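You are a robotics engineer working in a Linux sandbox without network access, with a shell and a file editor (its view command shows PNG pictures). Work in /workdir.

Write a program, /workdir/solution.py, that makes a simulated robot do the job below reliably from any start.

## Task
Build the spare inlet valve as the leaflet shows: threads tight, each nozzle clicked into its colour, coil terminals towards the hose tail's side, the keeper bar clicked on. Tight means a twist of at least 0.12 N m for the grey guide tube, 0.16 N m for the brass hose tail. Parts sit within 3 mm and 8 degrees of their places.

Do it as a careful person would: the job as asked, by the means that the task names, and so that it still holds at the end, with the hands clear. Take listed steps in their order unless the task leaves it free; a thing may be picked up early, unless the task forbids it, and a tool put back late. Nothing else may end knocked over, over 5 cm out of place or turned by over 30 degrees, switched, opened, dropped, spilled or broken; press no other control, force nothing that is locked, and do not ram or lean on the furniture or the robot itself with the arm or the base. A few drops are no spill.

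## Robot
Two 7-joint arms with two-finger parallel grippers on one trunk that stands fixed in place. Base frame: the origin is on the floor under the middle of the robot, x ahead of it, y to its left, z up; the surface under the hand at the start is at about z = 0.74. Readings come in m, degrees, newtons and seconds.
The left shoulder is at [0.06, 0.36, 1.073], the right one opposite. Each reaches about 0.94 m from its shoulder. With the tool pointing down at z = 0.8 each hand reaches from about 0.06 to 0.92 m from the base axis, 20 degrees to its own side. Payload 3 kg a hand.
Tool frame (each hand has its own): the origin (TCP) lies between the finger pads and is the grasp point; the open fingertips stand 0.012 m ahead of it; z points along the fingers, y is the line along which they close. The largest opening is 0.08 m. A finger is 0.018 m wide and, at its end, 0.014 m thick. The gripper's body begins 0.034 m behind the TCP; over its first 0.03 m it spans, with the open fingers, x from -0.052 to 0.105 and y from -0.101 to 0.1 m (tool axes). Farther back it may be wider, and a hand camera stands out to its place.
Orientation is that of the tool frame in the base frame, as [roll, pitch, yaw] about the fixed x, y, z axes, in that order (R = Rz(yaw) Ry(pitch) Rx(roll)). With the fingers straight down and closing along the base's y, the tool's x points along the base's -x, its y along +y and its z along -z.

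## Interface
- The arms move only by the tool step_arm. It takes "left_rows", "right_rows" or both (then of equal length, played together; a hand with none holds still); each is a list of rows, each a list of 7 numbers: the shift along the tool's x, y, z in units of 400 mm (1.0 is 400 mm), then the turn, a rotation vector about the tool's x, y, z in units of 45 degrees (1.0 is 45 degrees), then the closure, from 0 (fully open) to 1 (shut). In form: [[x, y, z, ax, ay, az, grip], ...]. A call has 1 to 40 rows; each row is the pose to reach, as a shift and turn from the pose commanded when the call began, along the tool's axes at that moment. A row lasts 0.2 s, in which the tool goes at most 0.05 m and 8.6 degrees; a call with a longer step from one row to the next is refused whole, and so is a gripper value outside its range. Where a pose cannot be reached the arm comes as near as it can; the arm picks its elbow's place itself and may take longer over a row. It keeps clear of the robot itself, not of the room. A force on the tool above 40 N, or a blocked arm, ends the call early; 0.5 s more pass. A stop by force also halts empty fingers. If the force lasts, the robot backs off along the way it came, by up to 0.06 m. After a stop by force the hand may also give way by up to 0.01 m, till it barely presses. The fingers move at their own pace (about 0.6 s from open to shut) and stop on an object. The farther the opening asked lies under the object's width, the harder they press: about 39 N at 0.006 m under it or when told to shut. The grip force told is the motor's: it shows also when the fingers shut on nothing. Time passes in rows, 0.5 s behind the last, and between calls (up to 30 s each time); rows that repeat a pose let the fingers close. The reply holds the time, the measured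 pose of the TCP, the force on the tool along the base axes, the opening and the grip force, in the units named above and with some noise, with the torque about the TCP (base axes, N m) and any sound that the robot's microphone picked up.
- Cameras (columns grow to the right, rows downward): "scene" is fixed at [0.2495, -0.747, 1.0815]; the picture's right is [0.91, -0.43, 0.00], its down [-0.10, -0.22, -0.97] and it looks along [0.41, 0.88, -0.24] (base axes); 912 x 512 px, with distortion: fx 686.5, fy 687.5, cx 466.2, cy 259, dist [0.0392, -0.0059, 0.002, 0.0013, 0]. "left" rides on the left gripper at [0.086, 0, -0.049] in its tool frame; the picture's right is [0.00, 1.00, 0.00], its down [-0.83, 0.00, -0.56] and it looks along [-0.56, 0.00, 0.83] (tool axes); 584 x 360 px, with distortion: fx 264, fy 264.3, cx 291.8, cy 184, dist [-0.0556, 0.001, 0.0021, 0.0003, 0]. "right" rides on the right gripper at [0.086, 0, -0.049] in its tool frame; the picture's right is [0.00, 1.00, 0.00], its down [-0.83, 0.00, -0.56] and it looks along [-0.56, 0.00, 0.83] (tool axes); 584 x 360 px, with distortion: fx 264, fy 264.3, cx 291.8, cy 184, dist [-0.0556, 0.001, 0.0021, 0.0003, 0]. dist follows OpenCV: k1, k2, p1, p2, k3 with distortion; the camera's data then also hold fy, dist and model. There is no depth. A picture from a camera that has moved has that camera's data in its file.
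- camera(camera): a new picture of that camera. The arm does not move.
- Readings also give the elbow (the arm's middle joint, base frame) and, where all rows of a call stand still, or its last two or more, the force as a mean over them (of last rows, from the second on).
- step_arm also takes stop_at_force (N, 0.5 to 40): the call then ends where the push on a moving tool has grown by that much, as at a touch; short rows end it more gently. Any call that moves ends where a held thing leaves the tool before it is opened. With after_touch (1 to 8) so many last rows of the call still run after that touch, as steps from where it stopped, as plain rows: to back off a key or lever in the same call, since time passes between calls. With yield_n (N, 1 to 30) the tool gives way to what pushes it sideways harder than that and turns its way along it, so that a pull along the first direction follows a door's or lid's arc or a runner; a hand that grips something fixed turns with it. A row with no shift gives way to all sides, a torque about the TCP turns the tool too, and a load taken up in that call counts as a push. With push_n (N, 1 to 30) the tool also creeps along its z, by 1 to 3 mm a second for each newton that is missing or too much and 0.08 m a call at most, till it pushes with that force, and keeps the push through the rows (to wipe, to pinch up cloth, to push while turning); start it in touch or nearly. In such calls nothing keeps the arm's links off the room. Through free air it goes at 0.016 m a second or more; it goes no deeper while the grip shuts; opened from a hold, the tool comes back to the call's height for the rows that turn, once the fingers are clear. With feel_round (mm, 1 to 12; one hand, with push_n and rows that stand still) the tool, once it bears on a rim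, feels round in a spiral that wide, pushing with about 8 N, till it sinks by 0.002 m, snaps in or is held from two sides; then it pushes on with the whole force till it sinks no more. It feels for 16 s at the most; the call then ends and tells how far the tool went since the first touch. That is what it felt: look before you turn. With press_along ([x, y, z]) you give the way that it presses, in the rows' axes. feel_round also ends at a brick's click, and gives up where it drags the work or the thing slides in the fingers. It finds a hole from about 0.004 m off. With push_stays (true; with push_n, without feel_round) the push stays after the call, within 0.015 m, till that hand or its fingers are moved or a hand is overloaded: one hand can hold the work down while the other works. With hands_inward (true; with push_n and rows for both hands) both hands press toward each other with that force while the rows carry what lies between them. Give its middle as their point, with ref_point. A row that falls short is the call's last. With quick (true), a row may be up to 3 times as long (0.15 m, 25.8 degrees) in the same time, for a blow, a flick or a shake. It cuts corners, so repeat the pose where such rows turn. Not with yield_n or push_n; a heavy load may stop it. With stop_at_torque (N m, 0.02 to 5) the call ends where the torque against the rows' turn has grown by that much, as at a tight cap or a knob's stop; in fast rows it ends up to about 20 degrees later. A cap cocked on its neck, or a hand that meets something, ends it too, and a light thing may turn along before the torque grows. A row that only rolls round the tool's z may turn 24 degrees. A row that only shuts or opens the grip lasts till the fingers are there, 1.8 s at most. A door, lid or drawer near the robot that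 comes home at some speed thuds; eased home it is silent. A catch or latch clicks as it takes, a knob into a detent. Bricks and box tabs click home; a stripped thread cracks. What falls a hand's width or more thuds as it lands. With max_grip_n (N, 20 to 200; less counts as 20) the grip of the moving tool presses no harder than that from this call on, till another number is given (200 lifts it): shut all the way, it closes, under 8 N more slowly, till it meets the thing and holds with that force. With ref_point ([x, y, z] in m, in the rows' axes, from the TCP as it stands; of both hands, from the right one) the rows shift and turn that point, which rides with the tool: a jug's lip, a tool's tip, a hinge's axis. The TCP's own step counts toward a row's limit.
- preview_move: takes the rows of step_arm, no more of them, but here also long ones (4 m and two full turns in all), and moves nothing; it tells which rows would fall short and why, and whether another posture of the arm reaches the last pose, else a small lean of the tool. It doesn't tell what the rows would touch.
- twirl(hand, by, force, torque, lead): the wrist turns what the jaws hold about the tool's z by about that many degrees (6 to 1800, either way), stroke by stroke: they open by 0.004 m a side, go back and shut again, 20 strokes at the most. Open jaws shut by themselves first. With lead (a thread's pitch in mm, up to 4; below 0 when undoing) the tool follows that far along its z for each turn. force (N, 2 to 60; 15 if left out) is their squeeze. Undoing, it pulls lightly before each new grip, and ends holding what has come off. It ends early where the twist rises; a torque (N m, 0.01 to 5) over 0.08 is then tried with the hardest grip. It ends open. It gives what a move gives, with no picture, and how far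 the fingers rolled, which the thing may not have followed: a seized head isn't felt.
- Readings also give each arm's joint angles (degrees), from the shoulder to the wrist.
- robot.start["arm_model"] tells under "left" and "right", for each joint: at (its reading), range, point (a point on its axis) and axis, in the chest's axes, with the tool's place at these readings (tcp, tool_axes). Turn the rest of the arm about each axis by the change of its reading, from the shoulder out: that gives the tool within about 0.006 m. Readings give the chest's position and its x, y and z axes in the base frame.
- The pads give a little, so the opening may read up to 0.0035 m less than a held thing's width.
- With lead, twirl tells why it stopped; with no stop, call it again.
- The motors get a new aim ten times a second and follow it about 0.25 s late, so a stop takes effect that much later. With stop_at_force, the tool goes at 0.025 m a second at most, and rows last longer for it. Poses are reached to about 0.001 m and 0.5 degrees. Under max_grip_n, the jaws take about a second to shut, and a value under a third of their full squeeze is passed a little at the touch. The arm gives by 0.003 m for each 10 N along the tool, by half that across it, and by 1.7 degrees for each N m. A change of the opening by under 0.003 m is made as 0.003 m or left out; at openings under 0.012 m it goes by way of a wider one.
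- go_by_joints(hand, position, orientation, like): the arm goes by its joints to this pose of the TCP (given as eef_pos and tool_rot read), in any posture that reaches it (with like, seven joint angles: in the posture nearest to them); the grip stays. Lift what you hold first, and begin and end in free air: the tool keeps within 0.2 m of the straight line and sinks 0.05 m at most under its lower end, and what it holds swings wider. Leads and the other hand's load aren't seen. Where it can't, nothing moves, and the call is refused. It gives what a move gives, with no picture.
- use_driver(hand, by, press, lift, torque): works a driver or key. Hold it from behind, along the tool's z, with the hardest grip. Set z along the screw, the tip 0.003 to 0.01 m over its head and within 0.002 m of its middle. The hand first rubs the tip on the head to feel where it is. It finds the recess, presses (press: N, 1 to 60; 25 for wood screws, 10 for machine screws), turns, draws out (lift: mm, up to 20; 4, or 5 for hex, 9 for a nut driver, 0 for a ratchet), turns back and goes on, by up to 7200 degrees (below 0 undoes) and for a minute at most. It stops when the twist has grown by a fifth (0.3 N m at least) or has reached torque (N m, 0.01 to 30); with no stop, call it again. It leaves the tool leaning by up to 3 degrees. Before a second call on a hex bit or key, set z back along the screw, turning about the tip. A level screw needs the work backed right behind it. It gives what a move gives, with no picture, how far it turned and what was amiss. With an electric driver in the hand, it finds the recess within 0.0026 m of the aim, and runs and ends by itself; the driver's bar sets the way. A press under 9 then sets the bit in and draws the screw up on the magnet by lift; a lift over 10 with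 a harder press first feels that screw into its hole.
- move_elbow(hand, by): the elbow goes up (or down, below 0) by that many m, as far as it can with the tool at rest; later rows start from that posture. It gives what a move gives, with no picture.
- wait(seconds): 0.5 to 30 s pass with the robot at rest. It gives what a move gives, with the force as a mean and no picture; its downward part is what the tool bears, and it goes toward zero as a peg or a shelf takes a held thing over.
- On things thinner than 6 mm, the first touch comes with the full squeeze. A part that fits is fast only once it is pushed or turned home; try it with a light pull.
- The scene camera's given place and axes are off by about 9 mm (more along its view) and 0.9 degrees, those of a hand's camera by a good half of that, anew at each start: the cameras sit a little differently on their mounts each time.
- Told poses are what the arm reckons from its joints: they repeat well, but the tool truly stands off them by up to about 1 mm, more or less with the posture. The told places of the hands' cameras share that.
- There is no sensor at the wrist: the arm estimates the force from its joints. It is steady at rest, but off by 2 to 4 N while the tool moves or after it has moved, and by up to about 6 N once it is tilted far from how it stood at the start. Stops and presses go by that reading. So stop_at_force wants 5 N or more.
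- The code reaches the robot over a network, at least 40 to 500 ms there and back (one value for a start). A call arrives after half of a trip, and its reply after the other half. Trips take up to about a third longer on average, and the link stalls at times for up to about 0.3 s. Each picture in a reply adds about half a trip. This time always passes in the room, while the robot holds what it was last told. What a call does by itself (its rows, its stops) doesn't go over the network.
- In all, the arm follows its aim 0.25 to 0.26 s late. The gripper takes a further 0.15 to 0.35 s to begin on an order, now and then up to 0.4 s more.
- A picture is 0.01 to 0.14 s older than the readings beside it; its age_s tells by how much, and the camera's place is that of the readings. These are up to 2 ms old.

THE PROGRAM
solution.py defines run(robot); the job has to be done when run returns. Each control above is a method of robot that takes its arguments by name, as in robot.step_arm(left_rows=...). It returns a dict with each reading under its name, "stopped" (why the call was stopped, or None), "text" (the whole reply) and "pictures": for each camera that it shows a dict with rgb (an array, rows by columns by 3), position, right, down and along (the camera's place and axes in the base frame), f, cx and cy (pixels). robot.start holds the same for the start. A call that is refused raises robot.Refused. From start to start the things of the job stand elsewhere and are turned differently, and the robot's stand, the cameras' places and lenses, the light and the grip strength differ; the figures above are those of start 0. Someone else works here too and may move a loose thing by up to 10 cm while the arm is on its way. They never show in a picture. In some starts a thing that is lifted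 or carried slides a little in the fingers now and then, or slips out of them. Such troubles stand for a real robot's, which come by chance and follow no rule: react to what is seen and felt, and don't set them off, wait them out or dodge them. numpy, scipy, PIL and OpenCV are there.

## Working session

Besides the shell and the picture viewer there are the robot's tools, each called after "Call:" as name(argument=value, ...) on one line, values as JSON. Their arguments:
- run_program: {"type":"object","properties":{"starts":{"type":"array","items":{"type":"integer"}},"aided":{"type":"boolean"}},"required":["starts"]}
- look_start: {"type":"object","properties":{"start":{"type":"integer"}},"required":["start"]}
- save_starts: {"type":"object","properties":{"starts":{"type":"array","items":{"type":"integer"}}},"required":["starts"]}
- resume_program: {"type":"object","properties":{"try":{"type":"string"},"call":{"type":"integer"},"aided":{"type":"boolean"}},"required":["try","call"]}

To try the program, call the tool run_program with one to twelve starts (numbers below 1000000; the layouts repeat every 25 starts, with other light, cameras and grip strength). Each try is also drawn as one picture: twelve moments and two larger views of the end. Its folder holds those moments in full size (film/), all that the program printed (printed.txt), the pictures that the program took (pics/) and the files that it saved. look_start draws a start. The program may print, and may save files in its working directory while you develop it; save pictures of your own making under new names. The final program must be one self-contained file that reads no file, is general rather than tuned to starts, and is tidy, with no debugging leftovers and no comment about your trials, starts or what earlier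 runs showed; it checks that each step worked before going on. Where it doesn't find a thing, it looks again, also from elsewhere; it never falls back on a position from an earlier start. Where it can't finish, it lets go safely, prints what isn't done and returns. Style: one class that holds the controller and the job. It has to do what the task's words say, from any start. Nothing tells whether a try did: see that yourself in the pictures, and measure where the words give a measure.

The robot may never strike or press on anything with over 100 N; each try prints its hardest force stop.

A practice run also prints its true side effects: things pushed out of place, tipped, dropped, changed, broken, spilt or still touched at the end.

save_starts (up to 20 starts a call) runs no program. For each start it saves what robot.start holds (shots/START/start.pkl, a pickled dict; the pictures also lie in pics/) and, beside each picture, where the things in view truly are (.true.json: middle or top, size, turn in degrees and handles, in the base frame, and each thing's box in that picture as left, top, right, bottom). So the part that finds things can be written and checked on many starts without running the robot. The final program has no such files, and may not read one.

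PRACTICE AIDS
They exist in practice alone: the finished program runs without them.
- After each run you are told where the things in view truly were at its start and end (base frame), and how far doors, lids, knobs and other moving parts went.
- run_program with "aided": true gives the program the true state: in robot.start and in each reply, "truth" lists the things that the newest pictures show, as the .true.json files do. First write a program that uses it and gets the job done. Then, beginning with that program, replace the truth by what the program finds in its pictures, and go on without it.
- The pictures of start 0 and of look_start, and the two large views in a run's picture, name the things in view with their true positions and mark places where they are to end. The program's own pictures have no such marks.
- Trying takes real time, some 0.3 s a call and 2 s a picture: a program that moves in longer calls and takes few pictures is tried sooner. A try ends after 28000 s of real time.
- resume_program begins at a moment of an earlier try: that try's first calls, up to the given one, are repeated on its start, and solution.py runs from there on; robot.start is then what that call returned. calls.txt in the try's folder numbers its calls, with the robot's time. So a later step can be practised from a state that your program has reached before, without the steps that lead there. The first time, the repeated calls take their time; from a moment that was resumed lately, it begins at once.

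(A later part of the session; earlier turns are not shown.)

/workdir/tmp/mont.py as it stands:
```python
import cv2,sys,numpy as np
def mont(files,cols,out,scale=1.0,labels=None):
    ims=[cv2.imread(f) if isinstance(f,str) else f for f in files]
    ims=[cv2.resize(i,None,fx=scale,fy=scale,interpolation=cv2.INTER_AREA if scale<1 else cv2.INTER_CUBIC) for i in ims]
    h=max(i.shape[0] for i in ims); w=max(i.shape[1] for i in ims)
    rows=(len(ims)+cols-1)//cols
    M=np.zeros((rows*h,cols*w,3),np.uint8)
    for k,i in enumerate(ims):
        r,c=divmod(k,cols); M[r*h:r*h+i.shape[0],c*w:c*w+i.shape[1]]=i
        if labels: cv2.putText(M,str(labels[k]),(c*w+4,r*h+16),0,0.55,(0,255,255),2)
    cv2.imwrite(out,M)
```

View /workdir/tmp/a.png

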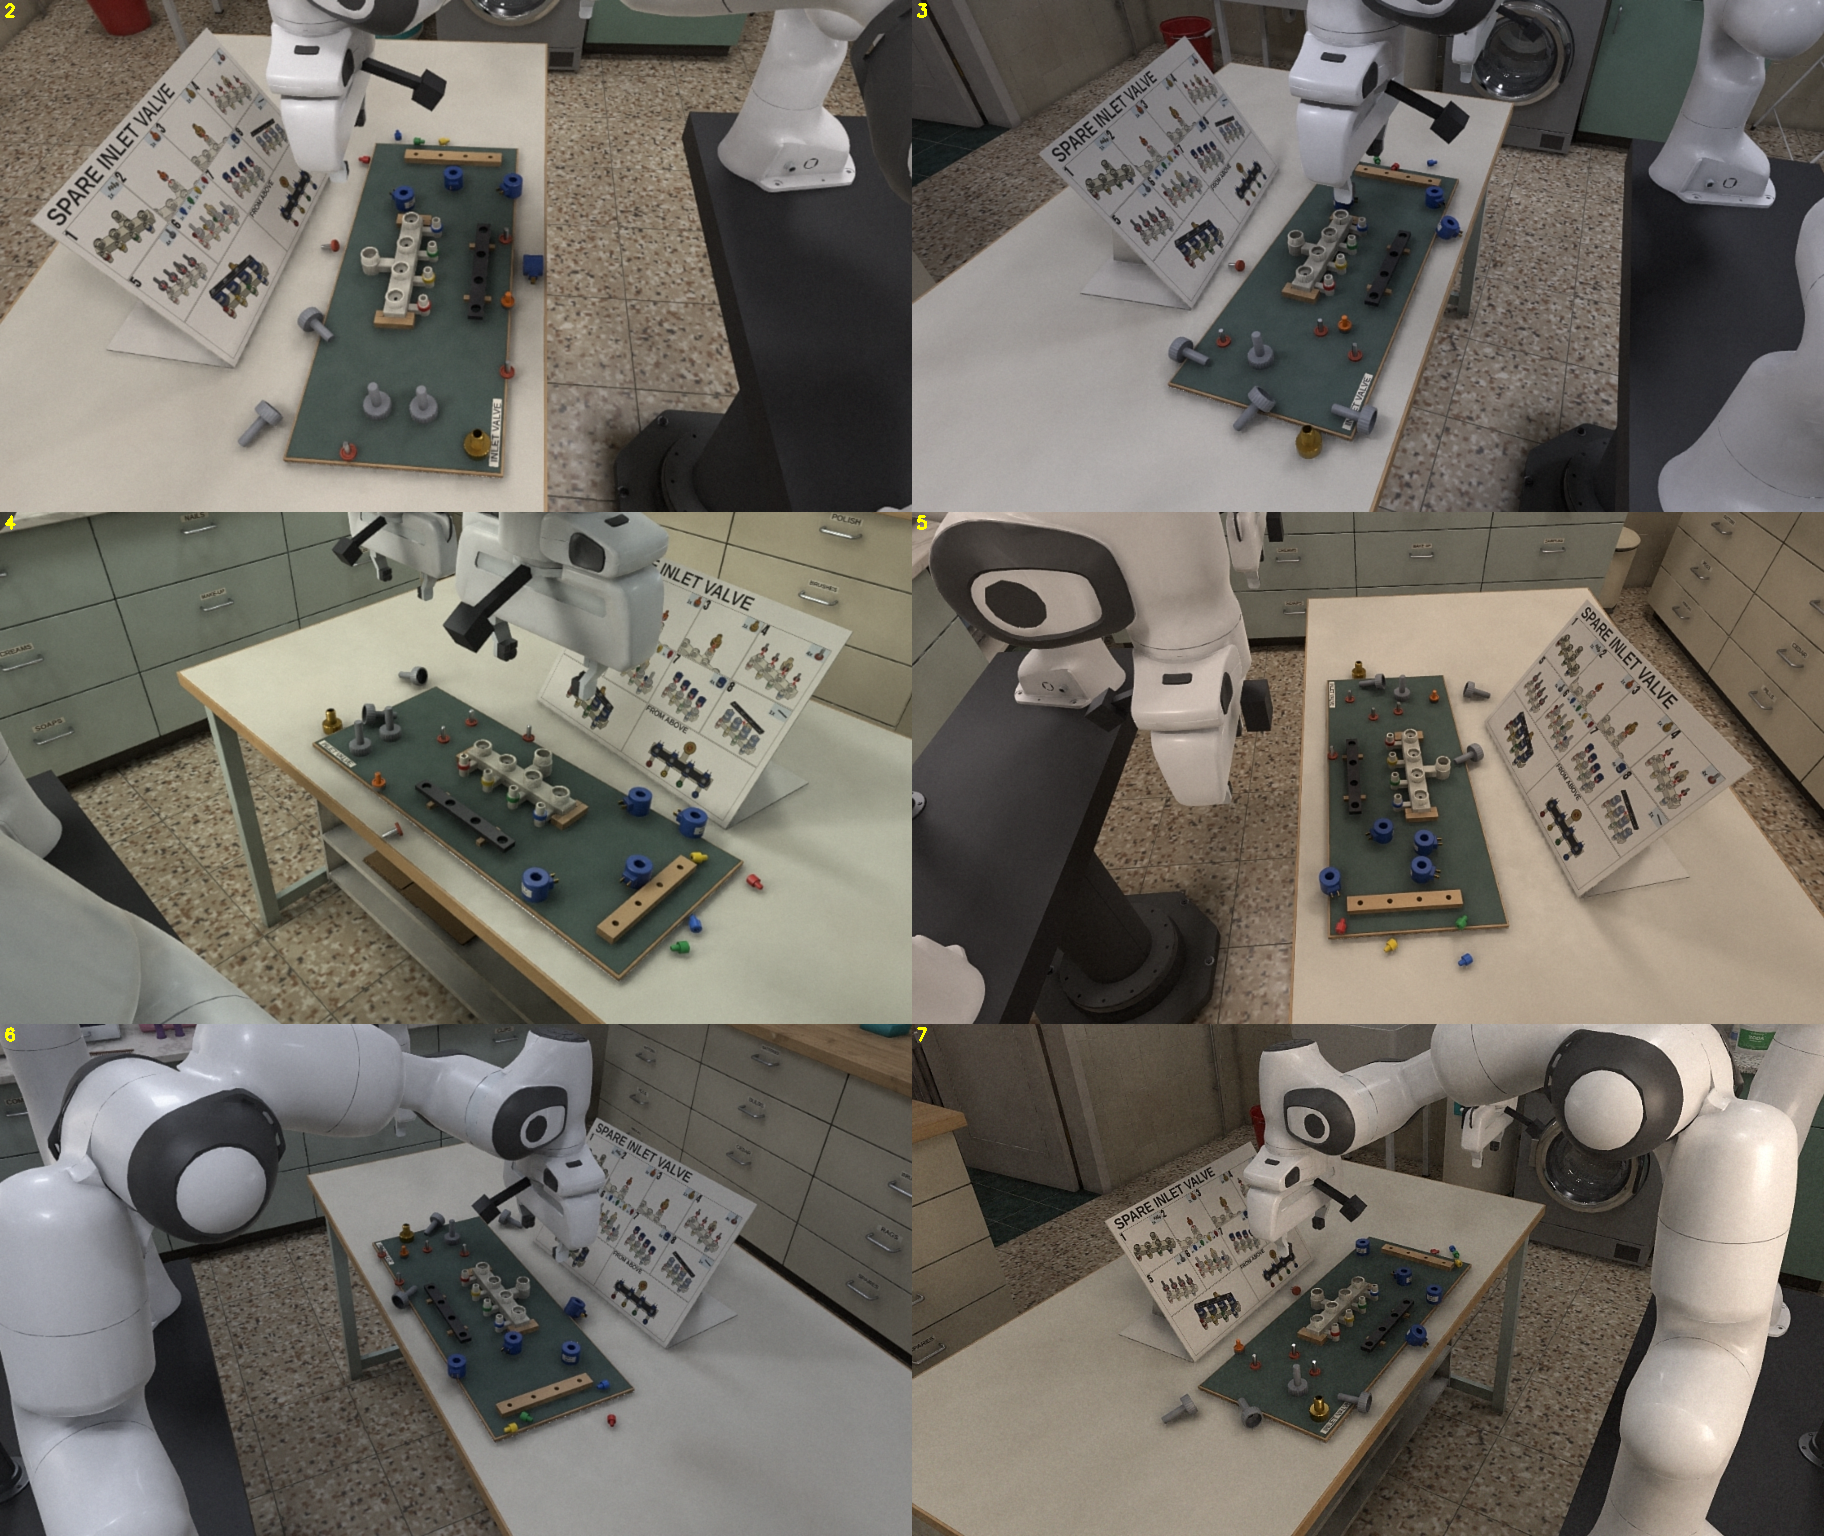

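View /workdir/tmp/b.png

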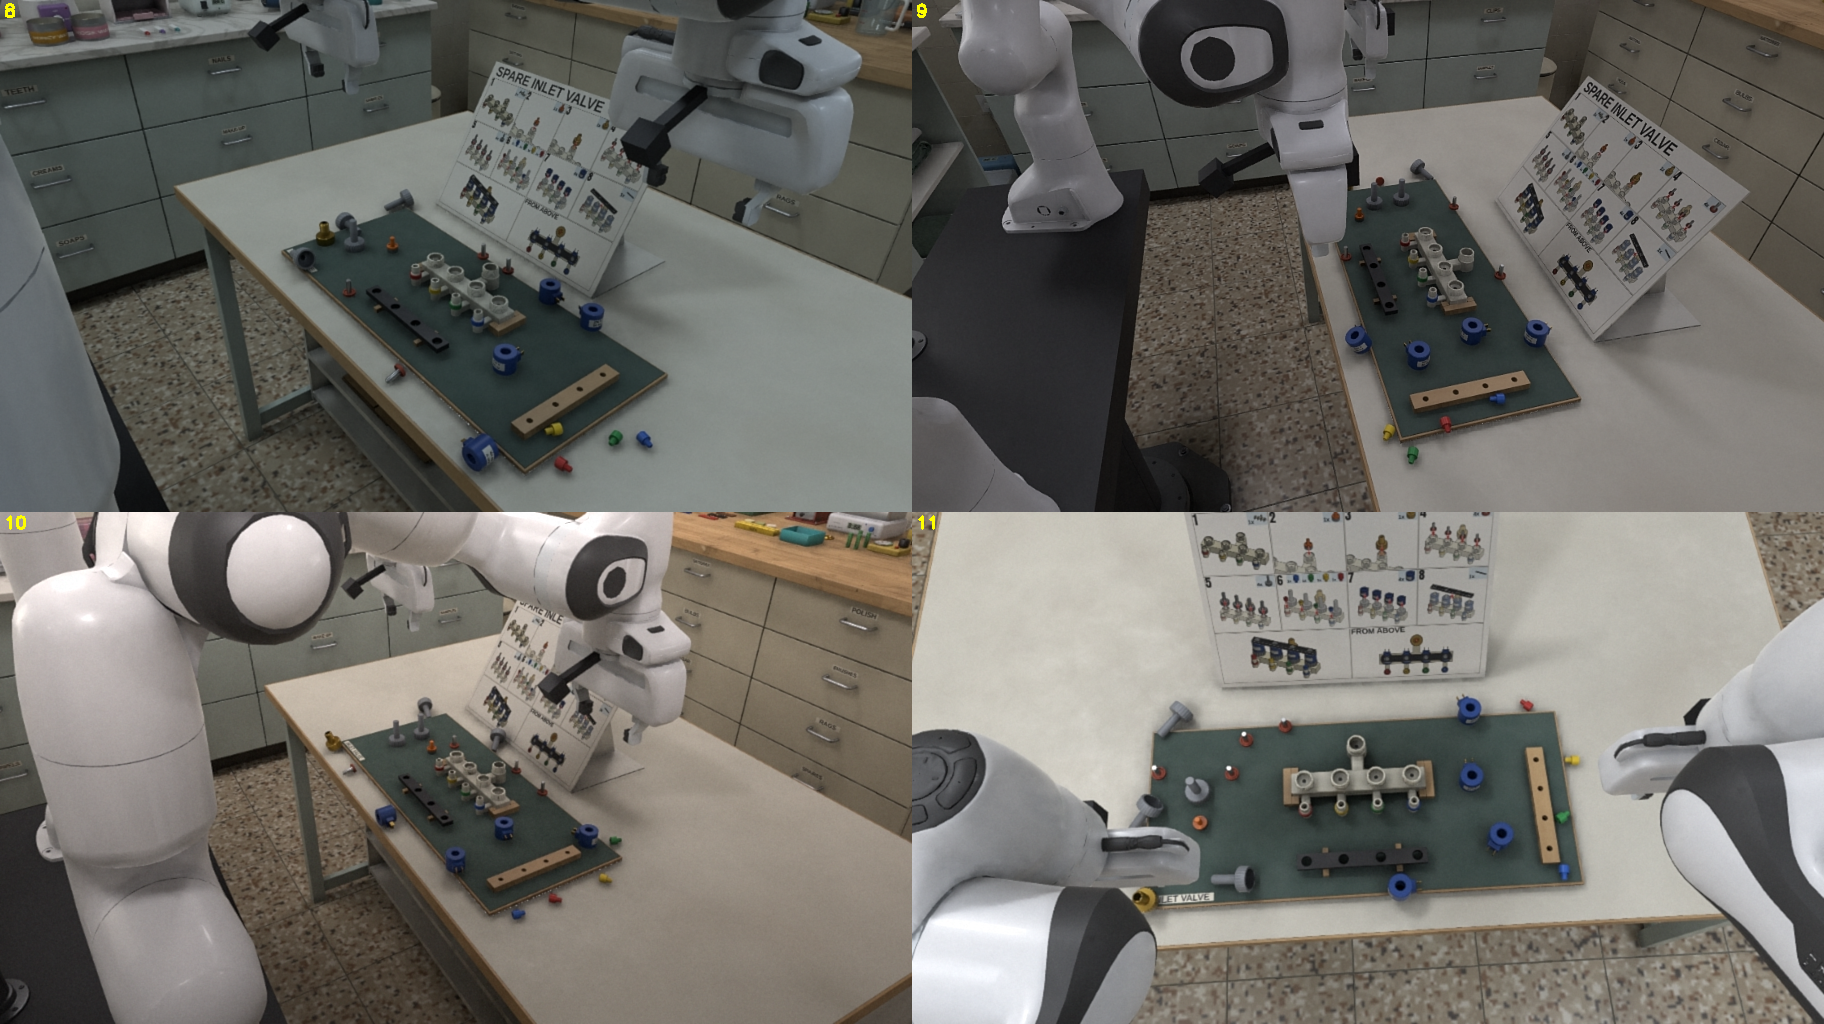

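```bash
cd /workdir; cat > solution.py <<'E'
import numpy as np, os, sys, time
from scipy.spatial.transform import Rotation as Ro
def pose(r,h):
    return np.array(r[h+'_eef_pos']), Ro.from_euler('xyz',r[h+'_tool_rot'],degrees=True).as_matrix()
DOWN=np.diag([-1.,1,-1])
def run(robot):
    print(os.getcwd(), sys.version, os.listdir('.'), os.path.exists('/workdir/tmp'), os.cpu_count())
    print([a for a in dir(robot) if not a.startswith('__')])
    import cv2, scipy; print(cv2.__version__, scipy.__version__, np.__version__)
    print(robot.start.get('truth'))
    st={'r':robot.start}
    def go(h,p,R,g=0):
        p0,R0=pose(st['r'],h)
        d=R0.T@(np.array(p)-p0); w=Ro.from_matrix(R0.T@R).as_rotvec(degrees=True)
        n=int(max(np.linalg.norm(d)/0.04,np.linalg.norm(w)/7,1))+1
        rows=[list(d*k/n/0.4)+list(w*k/n/45)+[g] for k in range(1,n+1)]
        rows.append(rows[-1])
        t=time.time()
        st['r']=robot.step_arm(**{h+'_rows':rows})
        print(st['r']['text'], list(st['r'].keys()), list(st['r'].get('pictures',{})), time.time()-t)
    def look(h,c,along,right):
        along=np.array(along,float); along/=np.linalg.norm(along)
        right=np.array(right,float); right-=along*(right@along); right/=np.linalg.norm(right)
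        down=np.cross(along,right)
        C=np.array([[0,1,0],[-.827,0,-.5622],[-.5622,0,.827]]).T
        R=np.array([right,down,along]).T@C.T
        go(h,np.array(c)-R@np.array([.086,0,-.049]),R)
        r=robot.camera(camera=h); print(r['text'], r.get('truth'))
    go('right',[0.55,-0.4,1.05],DOWN)
    look('left',[0.68,0.05,1.08],[0.8,0,-0.6],[0,1,0])
    look('left',[0.74,0.12,1.06],[0.8,0,-0.6],[0,1,0])
    look('left',[0.74,-0.02,1.06],[0.8,0,-0.6],[0,1,0])
    look('left',[0.58,0.05,0.93],[0.56,0,-0.83],[0,1,0])
    look('left',[0.55,0.25,0.93],[0.56,0,-0.83],[0,1,0])
E
```

```text
(no output)
```

Call:
run_program(starts=[0], aided=true)

```text
start 0: the program ran to its end; ended at 12 s after 11 calls; force stops 0; side effects: none; picture: runs/003_start0/film.png
truly, at the start (base frame, m): diaphragm plunger middle [0.752, 0.242, 0.764], turned -166.0 degrees; blue solenoid coil middle [0.616, -0.089, 0.766], turned -57.0 degrees; diaphragm plunger middle [0.549, -0.042, 0.764], turned -128.0 degrees; blue solenoid coil middle [0.718, -0.173, 0.766], turned -147.0 degrees; diaphragm plunger middle [0.546, 0.156, 0.764], turned 65.0 degrees; blue solenoid coil middle [0.697, -0.078, 0.766], turned 119.0 degrees; diaphragm plunger middle [0.686, 0.223, 0.764], turned -28.0 degrees; blue solenoid coil middle [0.626, -0.166, 0.766], turned -147.0 degrees; orange inlet strainer middle [0.551, 0.108, 0.765], turned 102.0 degrees; grey guide tube middle [0.588, 0.295, 0.779], turned -90.0 degrees; red flow nozzle middle [0.518, -0.157, 0.747], turned 83.0 degrees; grey guide tube middle [0.648, 0.295, 0.779], turned -90.0 degrees; yellow flow nozzle middle [0.758, -0.276, 0.747], turned -159.0 degrees; grey guide tube middle [0.708, 0.295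, 0.779], turned -90.0 degrees; green flow nozzle middle [0.827, -0.212, 0.747], turned -19.0 degrees; grey guide tube middle [0.831, 0.36, 0.753], turned 0.0 degrees
truly, at the end (base frame, m): diaphragm plunger middle [0.752, 0.242, 0.764], turned -166.0 degrees; blue solenoid coil middle [0.616, -0.089, 0.766], turned -57.0 degrees; diaphragm plunger middle [0.549, -0.042, 0.764], turned -128.0 degrees; blue solenoid coil middle [0.718, -0.173, 0.766], turned -147.0 degrees; diaphragm plunger middle [0.546, 0.156, 0.764], turned 65.0 degrees; blue solenoid coil middle [0.697, -0.078, 0.766], turned 119.0 degrees; diaphragm plunger middle [0.686, 0.223, 0.764], turned -28.0 degrees; blue solenoid coil middle [0.626, -0.166, 0.766], turned -147.0 degrees; orange inlet strainer middle [0.551, 0.108, 0.765], turned 102.0 degrees; grey guide tube middle [0.588, 0.295, 0.779], turned -90.0 degrees; red flow nozzle middle [0.518, -0.157, 0.747], turned 83.0 degrees; grey guide tube middle [0.648, 0.295, 0.779], turned -90.0 degrees; yellow flow nozzle middle [0.758, -0.276, 0.747], turned -159.0 degrees; grey guide tube middle [0.708, 0.295, 0.779], turned -90.0 degrees; green flow nozzle middle [0.827, -0.212, 0.747], turned -19.0 degrees; grey guide tube middle [0.831, 0.36, 0.753], turned 0.0 degrees
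 about the tool's z of", 'chest position', 'chest axes', 'truth', 'pictures'] [] 1.1074230670928955
taken [{'name': 'diaphragm plunger', 'centre': [0.752, 0.242, 0.764], 'size': [0.02, 0.02, 0.027], 'yaw': -166.0, 'tilt': 0, 'foot_top_z': [0.751, 0.778]}, {'name': 'blue solenoid coil', 'centre': [0.616, -0.089, 0.766], 'size': [0.033, 0.047, 0.03], 'yaw': -57.0, 'tilt': 0, 'foot_top_z': [0.751, 0.781]}, {'name': 'diaphragm plunger', 'centre': [0.549, -0.042, 0.764], 'size': [0.02, 0.02, 0.027], 'yaw': -128.0, 'tilt': 0, 'foot_top_z': [0.751, 0.778]}, {'name': 'blue solenoid coil', 'centre': [0.718, -0.173, 0.766], 'size': [0.033, 0.047, 0.03], 'yaw': -147.0, 'tilt': 0, 'foot_top_z': [0.751, 0.781]}, {'name': 'diaphragm plunger', 'centre': [0.546, 0.156, 0.764], 'size': [0.02, 0.02, 0.027], 'yaw': 65.0, 'tilt': 0, 'foot_top_z': [0.751, 0.778]}, {'name': 'blue solenoid coil', 'centre': [0.697, -0.078, 0.766], 'size': [0.033, 0.047, 0.03], 'yaw': 119.0, 'tilt': 0, 'foot_top_z': [0.751, 0.781]}, {'name': 'diaphragm plunger', 'centre': [0.686, 0.223, 0.764], 'size': [0.02, 0.02, 0.027], 'yaw': -28.0, 'tilt': 0, 'foot_top_z': [0.751, 0.778]}, {'name': 'blue solenoid coil', 'centre': [0.626, -0.166, 0.766], 'size': [0.033, 0.047, 0.03], 'yaw': -147.0, 'tilt': 0, 'foot_top_z': [0.751, 0.781]}, {'name': 'orange inlet strainer', 'centre': [0.551, 0.108, 0.765], 'size': [0.02, 0.02, 0.028], 'yaw': 102.0, 'tilt': 0, 'foot_top_z': [0.751, 0.779]}, {'name': 'grey guide tube', 'centre': [0.588, 0.295, 0.779], 'size': [0.036, 0.036, 0.056], 'yaw': -90.0, 'tilt': 0, 'foot_top_z': [0.751, 0.807]}, {'name': 'red flow nozzle', 'centre': [0.518, -0.157, 0.747], 'size': [0.014, 0.014, 0.02], 'yaw': 83.0, 'tilt': 90, 'foot_top_z': [0.738, 0.755]}, {'name': 'grey guide tube', 'centre': [0.648,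 0.295, 0.779], 'size': [0.036, 0.036, 0.056], 'yaw': -90.0, 'tilt': 0, 'foot_top_z': [0.751, 0.807]}, {'name': 'yellow flow nozzle', 'centre': [0.758, -0.276, 0.747], 'size': [0.014, 0.014, 0.02], 'yaw': -159.0, 'tilt': 90, 'foot_top_z': [0.74, 0.754]}, {'name': 'grey guide tube', 'centre': [0.708, 0.295, 0.779], 'size': [0.036, 0.036, 0.056], 'yaw': -90.0, 'tilt': 0, 'foot_top_z': [0.751, 0.807]}, {'name': 'green flow nozzle', 'centre': [0.827, -0.212, 0.747], 'size': [0.014, 0.014, 0.02], 'yaw': -19.0, 'tilt': 90, 'foot_top_z': [0.74, 0.754]}, {'name': 'grey guide tube', 'centre': [0.831, 0.36, 0.753], 'size': [0.036, 0.036, 0.056], 'yaw': 0.0, 'tilt': 105, 'foot_top_z': [0.723, 0.783]}]
```

```bash
cd /workdir; ls -R runs/003_start0 | head -60; cut -c1-600 runs/003_start0/printed.txt | head -60; cat runs/003_start0/calls.txt | cut -c1-200
```

```text
runs/003_start0:
calls.txt
film
film.png
pics
printed.txt
solution.py

runs/003_start0/film:
00_0s.png
01_0s.png
02_6s.png
03_6s.png
04_6s.png
05_6s.png
06_12s.png
07_12s.png
08_12s.png
09_12s.png
10_12s.png
11_12s.png

runs/003_start0/pics:
000_left.json
000_left.png
000_right.json
000_right.png
000_scene.json
000_scene.png
003_left.json
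003_left.png
006_left.json
006_left.png
008_left.json
008_left.png
010_left.json
010_left.png
013_left.json
013_left.png
/workdir/runs/003_start0 3.13.15 (main, Aug  5 2026, 12:25:43) [GCC 15.3.0] ['.link', 'solution.py', 'printed.txt', 'pics'] True 2
['Refused', '_answer', '_n', 'start']
4.12.0 1.16.1 2.3.5
[{'name': 'diaphragm plunger', 'centre': [0.752, 0.242, 0.764], 'size': [0.02, 0.02, 0.027], 'yaw': -166.0, 'tilt': 0, 'foot_top_z': [0.751, 0.778]}, {'name': 'blue solenoid coil', 'centre': [0.616, -0.089, 0.766], 'size': [0.033, 0.047, 0.03], 'yaw': -57.0, 'tilt': 0, 'foot_top_z': [0.751, 0.781]}, {'name': 'diaphragm plunger', 'centre': [0.549, -0.042, 0.764], 'size': [0.02, 0.02, 0.027], 'yaw': -128.0, 'tilt': 0, 'foot_top_z': [0.751, 0.778]}, {'name': 'blue solenoid coil', 'centre': [0.718, -0.173, 0.766], 'size': [0.033, 0.047, 0.03], 'yaw': -147.0, 'tilt': 0, 'foot_top_z': [0.751, 0.781]
t: 1.8
left_eef_pos: [0.5512, 0.2301, 1.033]
left_tool_rot: [180.0, 0.0, 179.9]
left_contact_force: [0.6, -0.1, -0.4]
left_torque: [0.1, -0.05, 0.01]
left_gripper_width: 0.08
left_finger_force: 0.1
left_joint angles: [7.4, -4.3, 7.3, 129.5, 0.7, 54.8, 14.2]
left_elbow: [0.116, 0.3421, 1.3938]
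right_eef_pos: [0.5497, -0.4, 1.0505]
right_tool_rot: [179.9, 0.1, 179.9]
right_contact_force: [-0.3, 0.6, -0.3]
right_torque: [-0.04, -0.04, -0.08]
right_gripper_width: 0.08
right_finger_force: 0.1
right_joint angles: [-0.1, -8.3, -4.4, 131.3, -0.7, 56.9, -4.1]
right_elbow: [0.0959, -0.367, 1.3979]
right joints allow a turn about the tool's z of: [120.0, -210.0]
chest position: [-0.0001, 0.0001, 1.0731]
chest axes: [[1.0, -0.0001, 0.0], [0.0001, 1.0, -0.0001], [0.0, 0.0001, 1.0]] ['stopped', 'text', 't', 'left_eef_pos', 'left_tool_rot', 'left_contact_force', 'left_torque', 'left_gripper_width', 'left_finger_force', 'left_joint angles', 'left_elbow', 'right_eef_pos', 'right_tool_rot', 'right_contact_force', 'right_torque', 'right_gripper_width', 'right_finger_force', 'right_joint angles', 'right_elbow', "right joints allow a turn about the tool's z of", 'chest position', 'chest axes', 'truth', 'pictures'] [] 0.9386329650878906
t: 4.3
left_eef_pos: [0.7767, 0.051, 1.0612]
left_tool_rot: [-180.0, 19.1, -179.8]
left_contact_force: [0.9, -1.4, -1.5]
left_torque: [0.16, 0.13, 0.04]
left_gripper_width: 0.08
left_finger_force: 0.1
left_joint angles: [18.9, 34.5, 7.9, 75.9, -15.5, 53.3, 32.4]
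left_elbow: [0.2892, 0.2689, 1.287]
right_eef_pos: [0.5497, -0.4001, 1.0504]
right_tool_rot: [180.0, 0.0, -180.0]
right_contact_force: [0.3, 1.8, -0.5]
right_torque: [-0.21, -0.04, -0.08]
right_gripper_width: 0.08
right_finger_force: 0.2
right_joint angles: [-0.1, -8.3, -4.4, 131.3, -0.8, 56.9, -4.1]
right_elbow: [0.096, -0.366, 1.3979]
left joints allow a turn about the tool's z of: [250.0, -90.0]
chest position: [-0.0001, -0.0, 1.0731]
chest axes: [[1.0, -0.0001, 0.0], [0.0001, 1.0, 0.0], [0.0, 0.0, 1.0]] ['stopped', 'text', 't', 'left_eef_pos', 'left_tool_rot', 'left_contact_force', 'left_torque', 'left_gripper_width', 'left_finger_force', 'left_joint angles', 'left_elbow', 'right_eef_pos', 'right_tool_rot', 'right_contact_force', 'right_torque', 'right_gripper_width', 'right_finger_force', 'right_joint angles', 'right_elbow', "left joints allow a turn about the tool's z of", 'chest position', 'chest axes', 'truth', 'pictures'] [] 1.2621033191680908
taken [{'name': 'diaphragm plunger', 'centre': [0.752, 0.242, 0.764], 'size': [0.02, 0.02, 0.027], 'yaw': -166.0, 'tilt': 0, 'foot_top_z': [0.751, 0.778]}, {'name': 'blue solenoid coil', 'centre': [0.616, -0.089, 0.766], 'size': [0.033, 0.047, 0.03], 'yaw': -57.0, 'tilt': 0, 'foot_top_z': [0.751, 0.781]}, {'name': 'diaphragm plunger', 'centre': [0.549, -0.042, 0.764], 'size': [0.02, 0.02, 0.027], 'yaw': -128.0, 'tilt': 0, 'foot_top_z': [0.751, 0.778]}, {'name': 'blue solenoid coil', 'centre': [0.718, -0.173, 0.766], 'size': [0.033, 0.047, 0.03], 'yaw': -147.0, 'tilt': 0, 'foot_top_z': [0.751, 
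t: 5.9
left_eef_pos: [0.8376, 0.1196, 1.0411]
left_tool_rot: [-180.0, 18.7, -180.0]
left_contact_force: [1.7, -1.2, -1.1]
left_torque: [0.2, 0.32, 0.16]
left_gripper_width: 0.08
left_finger_force: 0.0
left_joint angles: [13.5, 43.3, 7.4, 64.3, -13.2, 55.4, 24.0]
left_elbow: [0.3258, 0.285, 1.247]
right_eef_pos: [0.5499, -0.3998, 1.0503]
right_tool_rot: [180.0, 0.0, -180.0]
right_contact_force: [0.6, 0.6, 0.0]
right_torque: [-0.07, -0.02, 0.0]
right_gripper_width: 0.08
right_finger_force: 0.0
1 1.8 s step_arm
2 4.3 s step_arm
3 4.4 s camera
4 5.9 s step_arm
5 6.0 s camera
6 7.7 s step_arm
7 7.7 s camera
8 10.0 s step_arm
9 10.1 s camera
10 12.1 s step_arm
11 12.1 s camera
```

```bash
cd /workdir; python3 -c "
import cv2
for n in ['003','006','008','010','013']:
    i=cv2.imread(f'runs/003_start0/pics/{n}_left.png')[::-1,::-1]
    cv2.imwrite(f'tmp/v{n}.png',cv2.resize(i,None,fx=2.5,fy=2.5,interpolation=cv2.INTER_CUBIC))
"
```

```text
(no output)
```

View /workdir/tmp/v006.png

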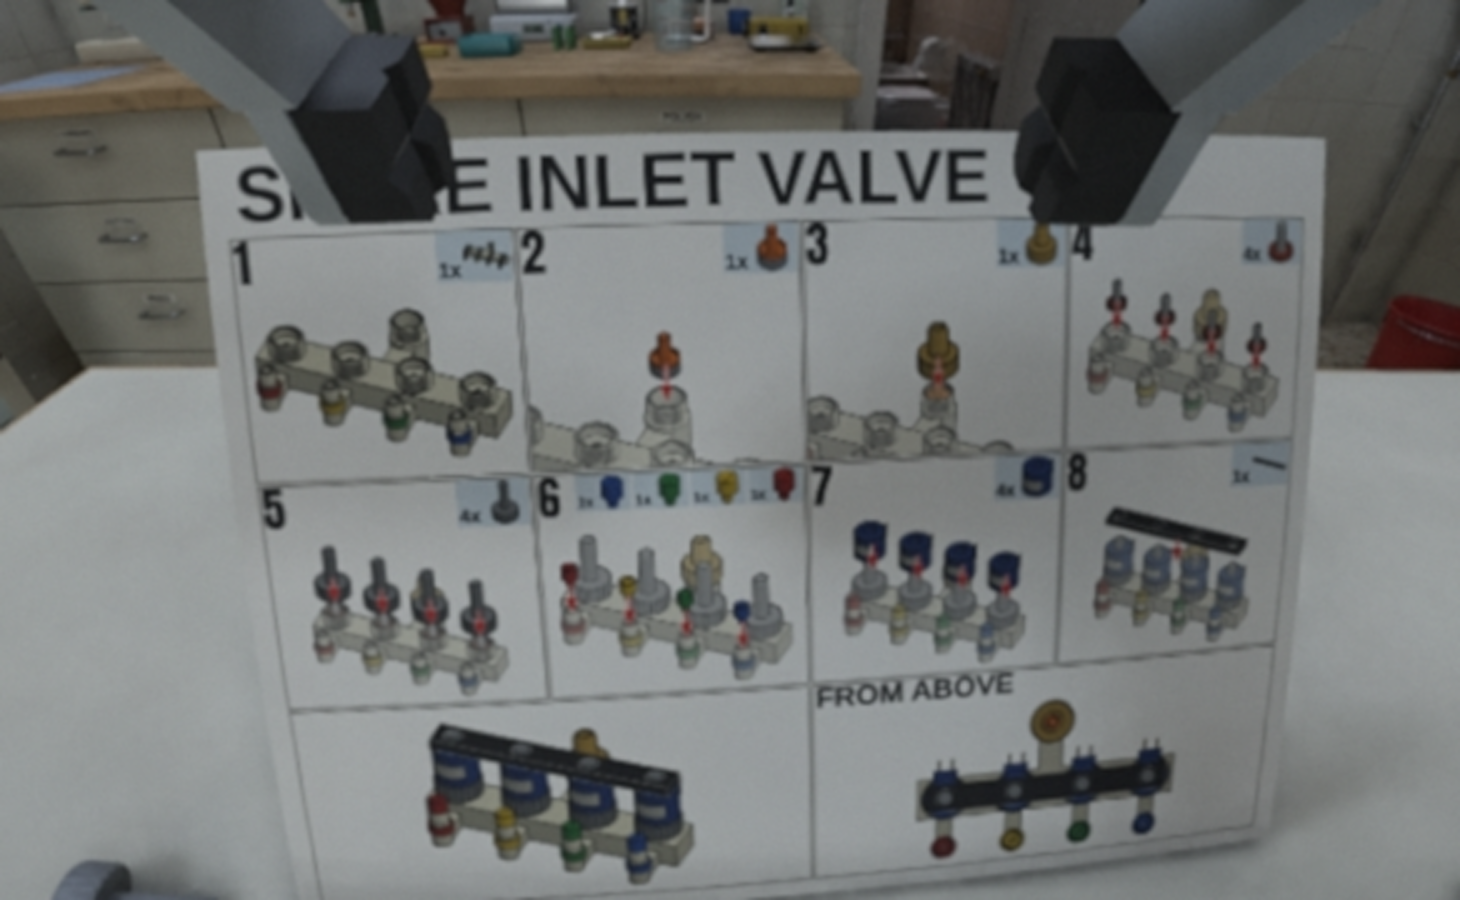

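View /workdir/tmp/v010.png

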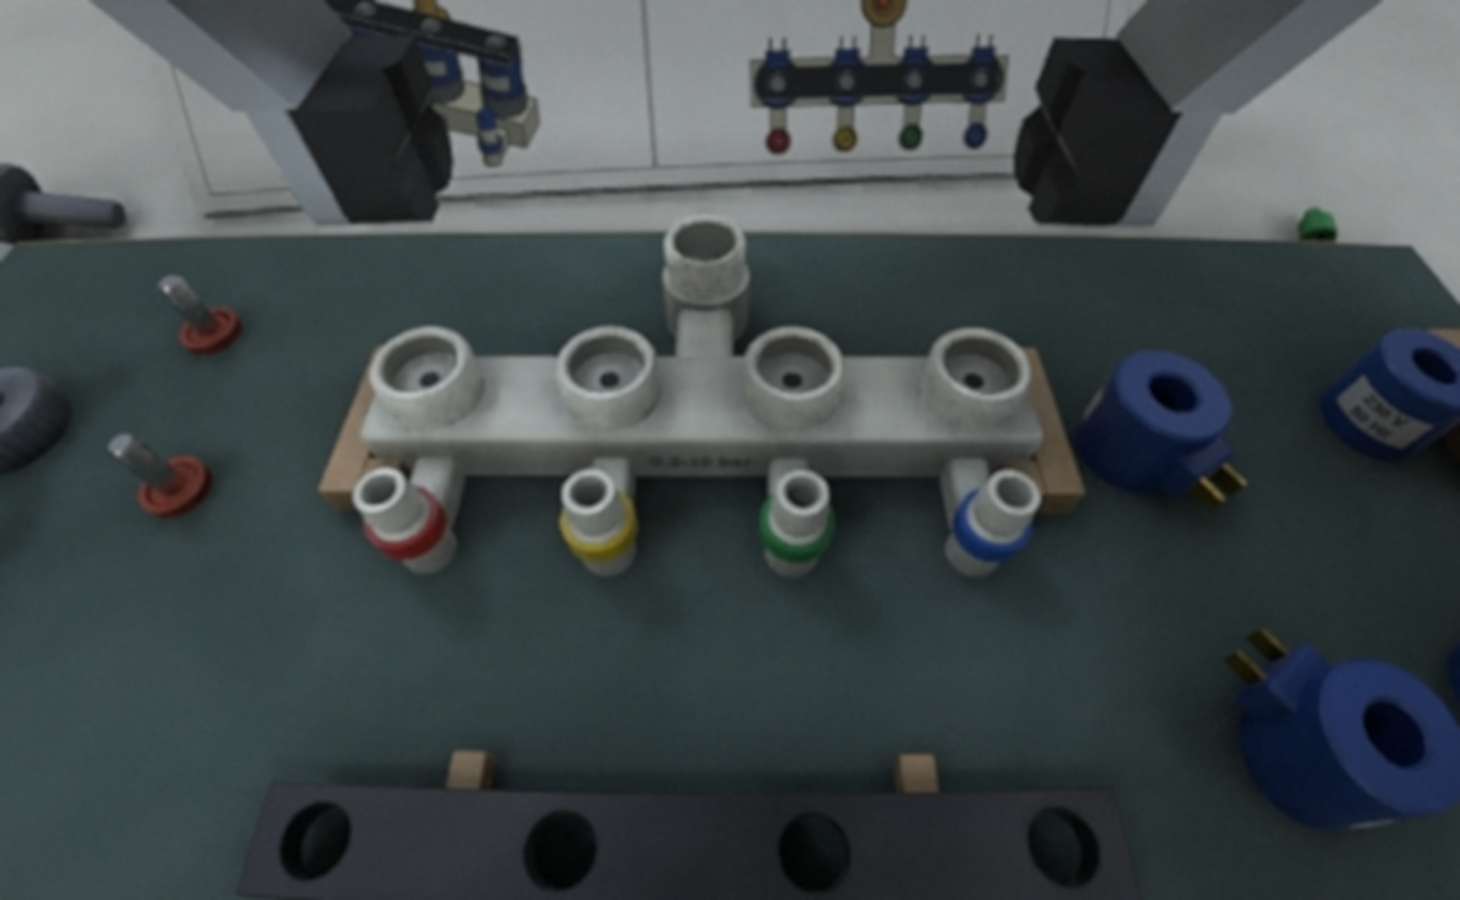

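```bash
cd /workdir; python3 -c "
import sys; sys.path.insert(0,'tmp')
from mont import *
mont([f'shots/{i}/pics/000_{\"left\" if i%2 else \"right\"}.png' for i in range(0,12)],3,'tmp/a.png',labels=list(range(0,12)))
"
python3 - <<'E'
import json,glob,pickle,numpy as np
from scipy.spatial.transform import Rotation as Ro
for s in range(12):
    d=pickle.load(open(f'/workdir/shots/{s}/start.pkl','rb'))
    T=json.load(open(f'/workdir/shots/{s}/pics/000_left.true.json'))['things']
    print(s,set(t['foot_top_z'][0] for t in T if t['tilt']==0), d['chest position'], d['arm_model']['left']['point'][0])
    for h in ['left','right']:
        p=d['pictures'][h]; R=Ro.from_euler('xyz',d[h+'_tool_rot'],degrees=True).as_matrix()
        print('   ',p['rgb'].shape,p['f'],p['cx'],p['cy'],p['dist'],(R.T@(p['position']-d[h+'_eef_pos'])).round(4),(R.T@p['along']).round(3),(R.T@p['right']).round(3))
E
```

```text
0 {0.751} [-0.0001, 0.0001, 1.0731] [0.06, 0.36, 0.0]
    (360, 584, 3) 264.0 291.8 184.0 [-0.0556  0.001   0.0021  0.0003  0.    ] [ 0.0847  0.0005 -0.0488] [-0.562 -0.     0.827] [0. 1. 0.]
    (360, 584, 3) 264.0 291.8 184.0 [-0.0556  0.001   0.0021  0.0003  0.    ] [ 0.0857 -0.0009 -0.0495] [-0.562  0.     0.827] [0.001 1.    0.   ]
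1 {0.751} [-0.0001, 0.0002, 1.073] [0.06, 0.36, 0.0]
    (360, 584, 3) 264.0 291.8 184.0 [-0.0556  0.001   0.0021  0.0003  0.    ] [ 0.0875 -0.0001 -0.049 ] [-0.561  0.     0.828] [0.001 1.    0.001]
    (360, 584, 3) 264.0 291.8 184.0 [-0.0556  0.001   0.0021  0.0003  0.    ] [ 0.0863  0.0012 -0.0495] [-0.561 -0.001  0.828] [0.    1.    0.002]
2 {0.751} [-0.0, -0.0001, 1.0732] [0.06, 0.36, 0.0]
    (360, 584, 3) 264.0 291.8 184.0 [-0.0556  0.001   0.0021  0.0003  0.    ] [ 0.085   0.0002 -0.0489] [-0.561  0.     0.828] [-0.     1.    -0.001]
    (360, 584, 3) 264.0 291.8 184.0 [-0.0556  0.001   0.0021  0.0003  0.    ] [ 0.0857 -0.0005 -0.0495] [-0.562  0.001  0.827] [-0.     1.    -0.001]
3 {0.751} [-0.0003, 0.0001, 1.0731] [0.06, 0.36, 0.0]
    (360, 584, 3) 264.0 291.8 184.0 [-0.0556  0.001   0.0021  0.0003  0.    ] [ 0.0871  0.0003 -0.0489] [-0.56   0.     0.828] [ 0.  1. -0.]
    (360, 584, 3) 264.0 291.8 184.0 [-0.0556  0.001   0.0021  0.0003  0.    ] [ 0.0861  0.0009 -0.0495] [-0.561 -0.     0.828] [0.    1.    0.001]
4 {0.751} [0.0001, 0.0002, 1.073] [0.06, 0.36, 0.0]
    (360, 584, 3) 264.0 291.8 184.0 [-0.0556  0.001   0.0021  0.0003  0.    ] [ 0.0858 -0.0014 -0.0487] [-0.562 -0.     0.828] [-0.  1.  0.]
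    (360, 584, 3) 264.0 291.8 184.0 [-0.0556  0.001   0.0021  0.0003  0.    ] [ 0.0868 -0.0003 -0.0495] [-0.562 -0.001  0.828] [-0.001  1.     0.001]
5 {0.751} [-0.0, -0.0, 1.0731] [0.06, 0.36, 0.0]
    (360, 584, 3) 264.0 291.8 184.0 [-0.0556  0.001   0.0021  0.0003  0.    ] [ 0.0871  0.0001 -0.0491] [-0.563  0.001  0.826] [ 0.001  1.    -0.   ]
    (360, 584, 3) 264.0 291.8 184.0 [-0.0556  0.001   0.0021  0.0003  0.    ] [ 0.086   0.0005 -0.0497] [-0.563  0.001  0.826] [ 0.001  1.    -0.   ]
6 {0.751} [-0.0, -0.0001, 1.0731] [0.06, 0.36, 0.0]
    (360, 584, 3) 264.0 291.8 184.0 [-0.0556  0.001   0.0021  0.0003  0.    ] [ 0.0854  0.0008 -0.049 ] [-0.562 -0.002  0.827] [-0.001  1.     0.002]
    (360, 584, 3) 264.0 291.8 184.0 [-0.0556  0.001   0.0021  0.0003  0.    ] [ 0.085  -0.0005 -0.0492] [-0.562 -0.001  0.827] [-0.     1.     0.002]
7 {0.751} [0.0001, 0.0002, 1.0731] [0.06, 0.36, 0.0]
    (360, 584, 3) 264.0 291.8 184.0 [-0.0556  0.001   0.0021  0.0003  0.    ] [ 0.0864  0.0009 -0.0489] [-0.563  0.001  0.827] [-0.     1.    -0.001]
    (360, 584, 3) 264.0 291.8 184.0 [-0.0556  0.001   0.0021  0.0003  0.    ] [ 0.0853  0.0003 -0.0495] [-0.562  0.     0.827] [-0.     1.    -0.001]
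8 {0.751} [-0.0001, -0.0, 1.073] [0.06, 0.36, 0.0]
    (360, 584, 3) 264.0 291.8 184.0 [-0.0556  0.001   0.0021  0.0003  0.    ] [ 0.0867 -0.0008 -0.0489] [-0.562  0.     0.827] [0. 1. 0.]
    (360, 584, 3) 264.0 291.8 184.0 [-0.0556  0.001   0.0021  0.0003  0.    ] [ 0.0866  0.0002 -0.0493] [-0.562 -0.     0.827] [-0.001  1.     0.   ]
9 {0.751} [0.0001, -0.0001, 1.073] [0.06, 0.36, 0.0]
    (360, 584, 3) 264.0 291.8 184.0 [-0.0556  0.001   0.0021  0.0003  0.    ] [ 0.0863 -0.0014 -0.0489] [-0.562  0.     0.827] [0.001 1.    0.   ]
    (360, 584, 3) 264.0 291.8 184.0 [-0.0556  0.001   0.0021  0.0003  0.    ] [ 0.0871  0.     -0.0491] [-0.563  0.001  0.827] [ 0.002  1.    -0.001]
10 {0.751} [0.0, -0.0, 1.073] [0.06, 0.36, 0.0]
    (360, 584, 3) 264.0 291.8 184.0 [-0.0556  0.001   0.0021  0.0003  0.    ] [ 0.0868 -0.     -0.049 ] [-0.562 -0.     0.827] [0. 1. 0.]
    (360, 584, 3) 264.0 291.8 184.0 [-0.0556  0.001   0.0021  0.0003  0.    ] [ 0.0862  0.0008 -0.0493] [-0.561 -0.001  0.828] [-0.001  1.     0.   ]
11 {0.751} [0.0, -0.0, 1.0731] [0.06, 0.36, 0.0]
    (360, 584, 3) 264.0 291.8 184.0 [-0.0556  0.001   0.0021  0.0003  0.    ] [ 0.0849  0.0005 -0.0492] [-0.562  0.001  0.827] [ 0.001  1.    -0.001]
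    (360, 584, 3) 264.0 291.8 184.0 [-0.0556  0.001   0.0021  0.0003  0.    ] [ 0.0856 -0.0004 -0.0493] [-0.562  0.001  0.827] [ 0.001  1.    -0.001]
```

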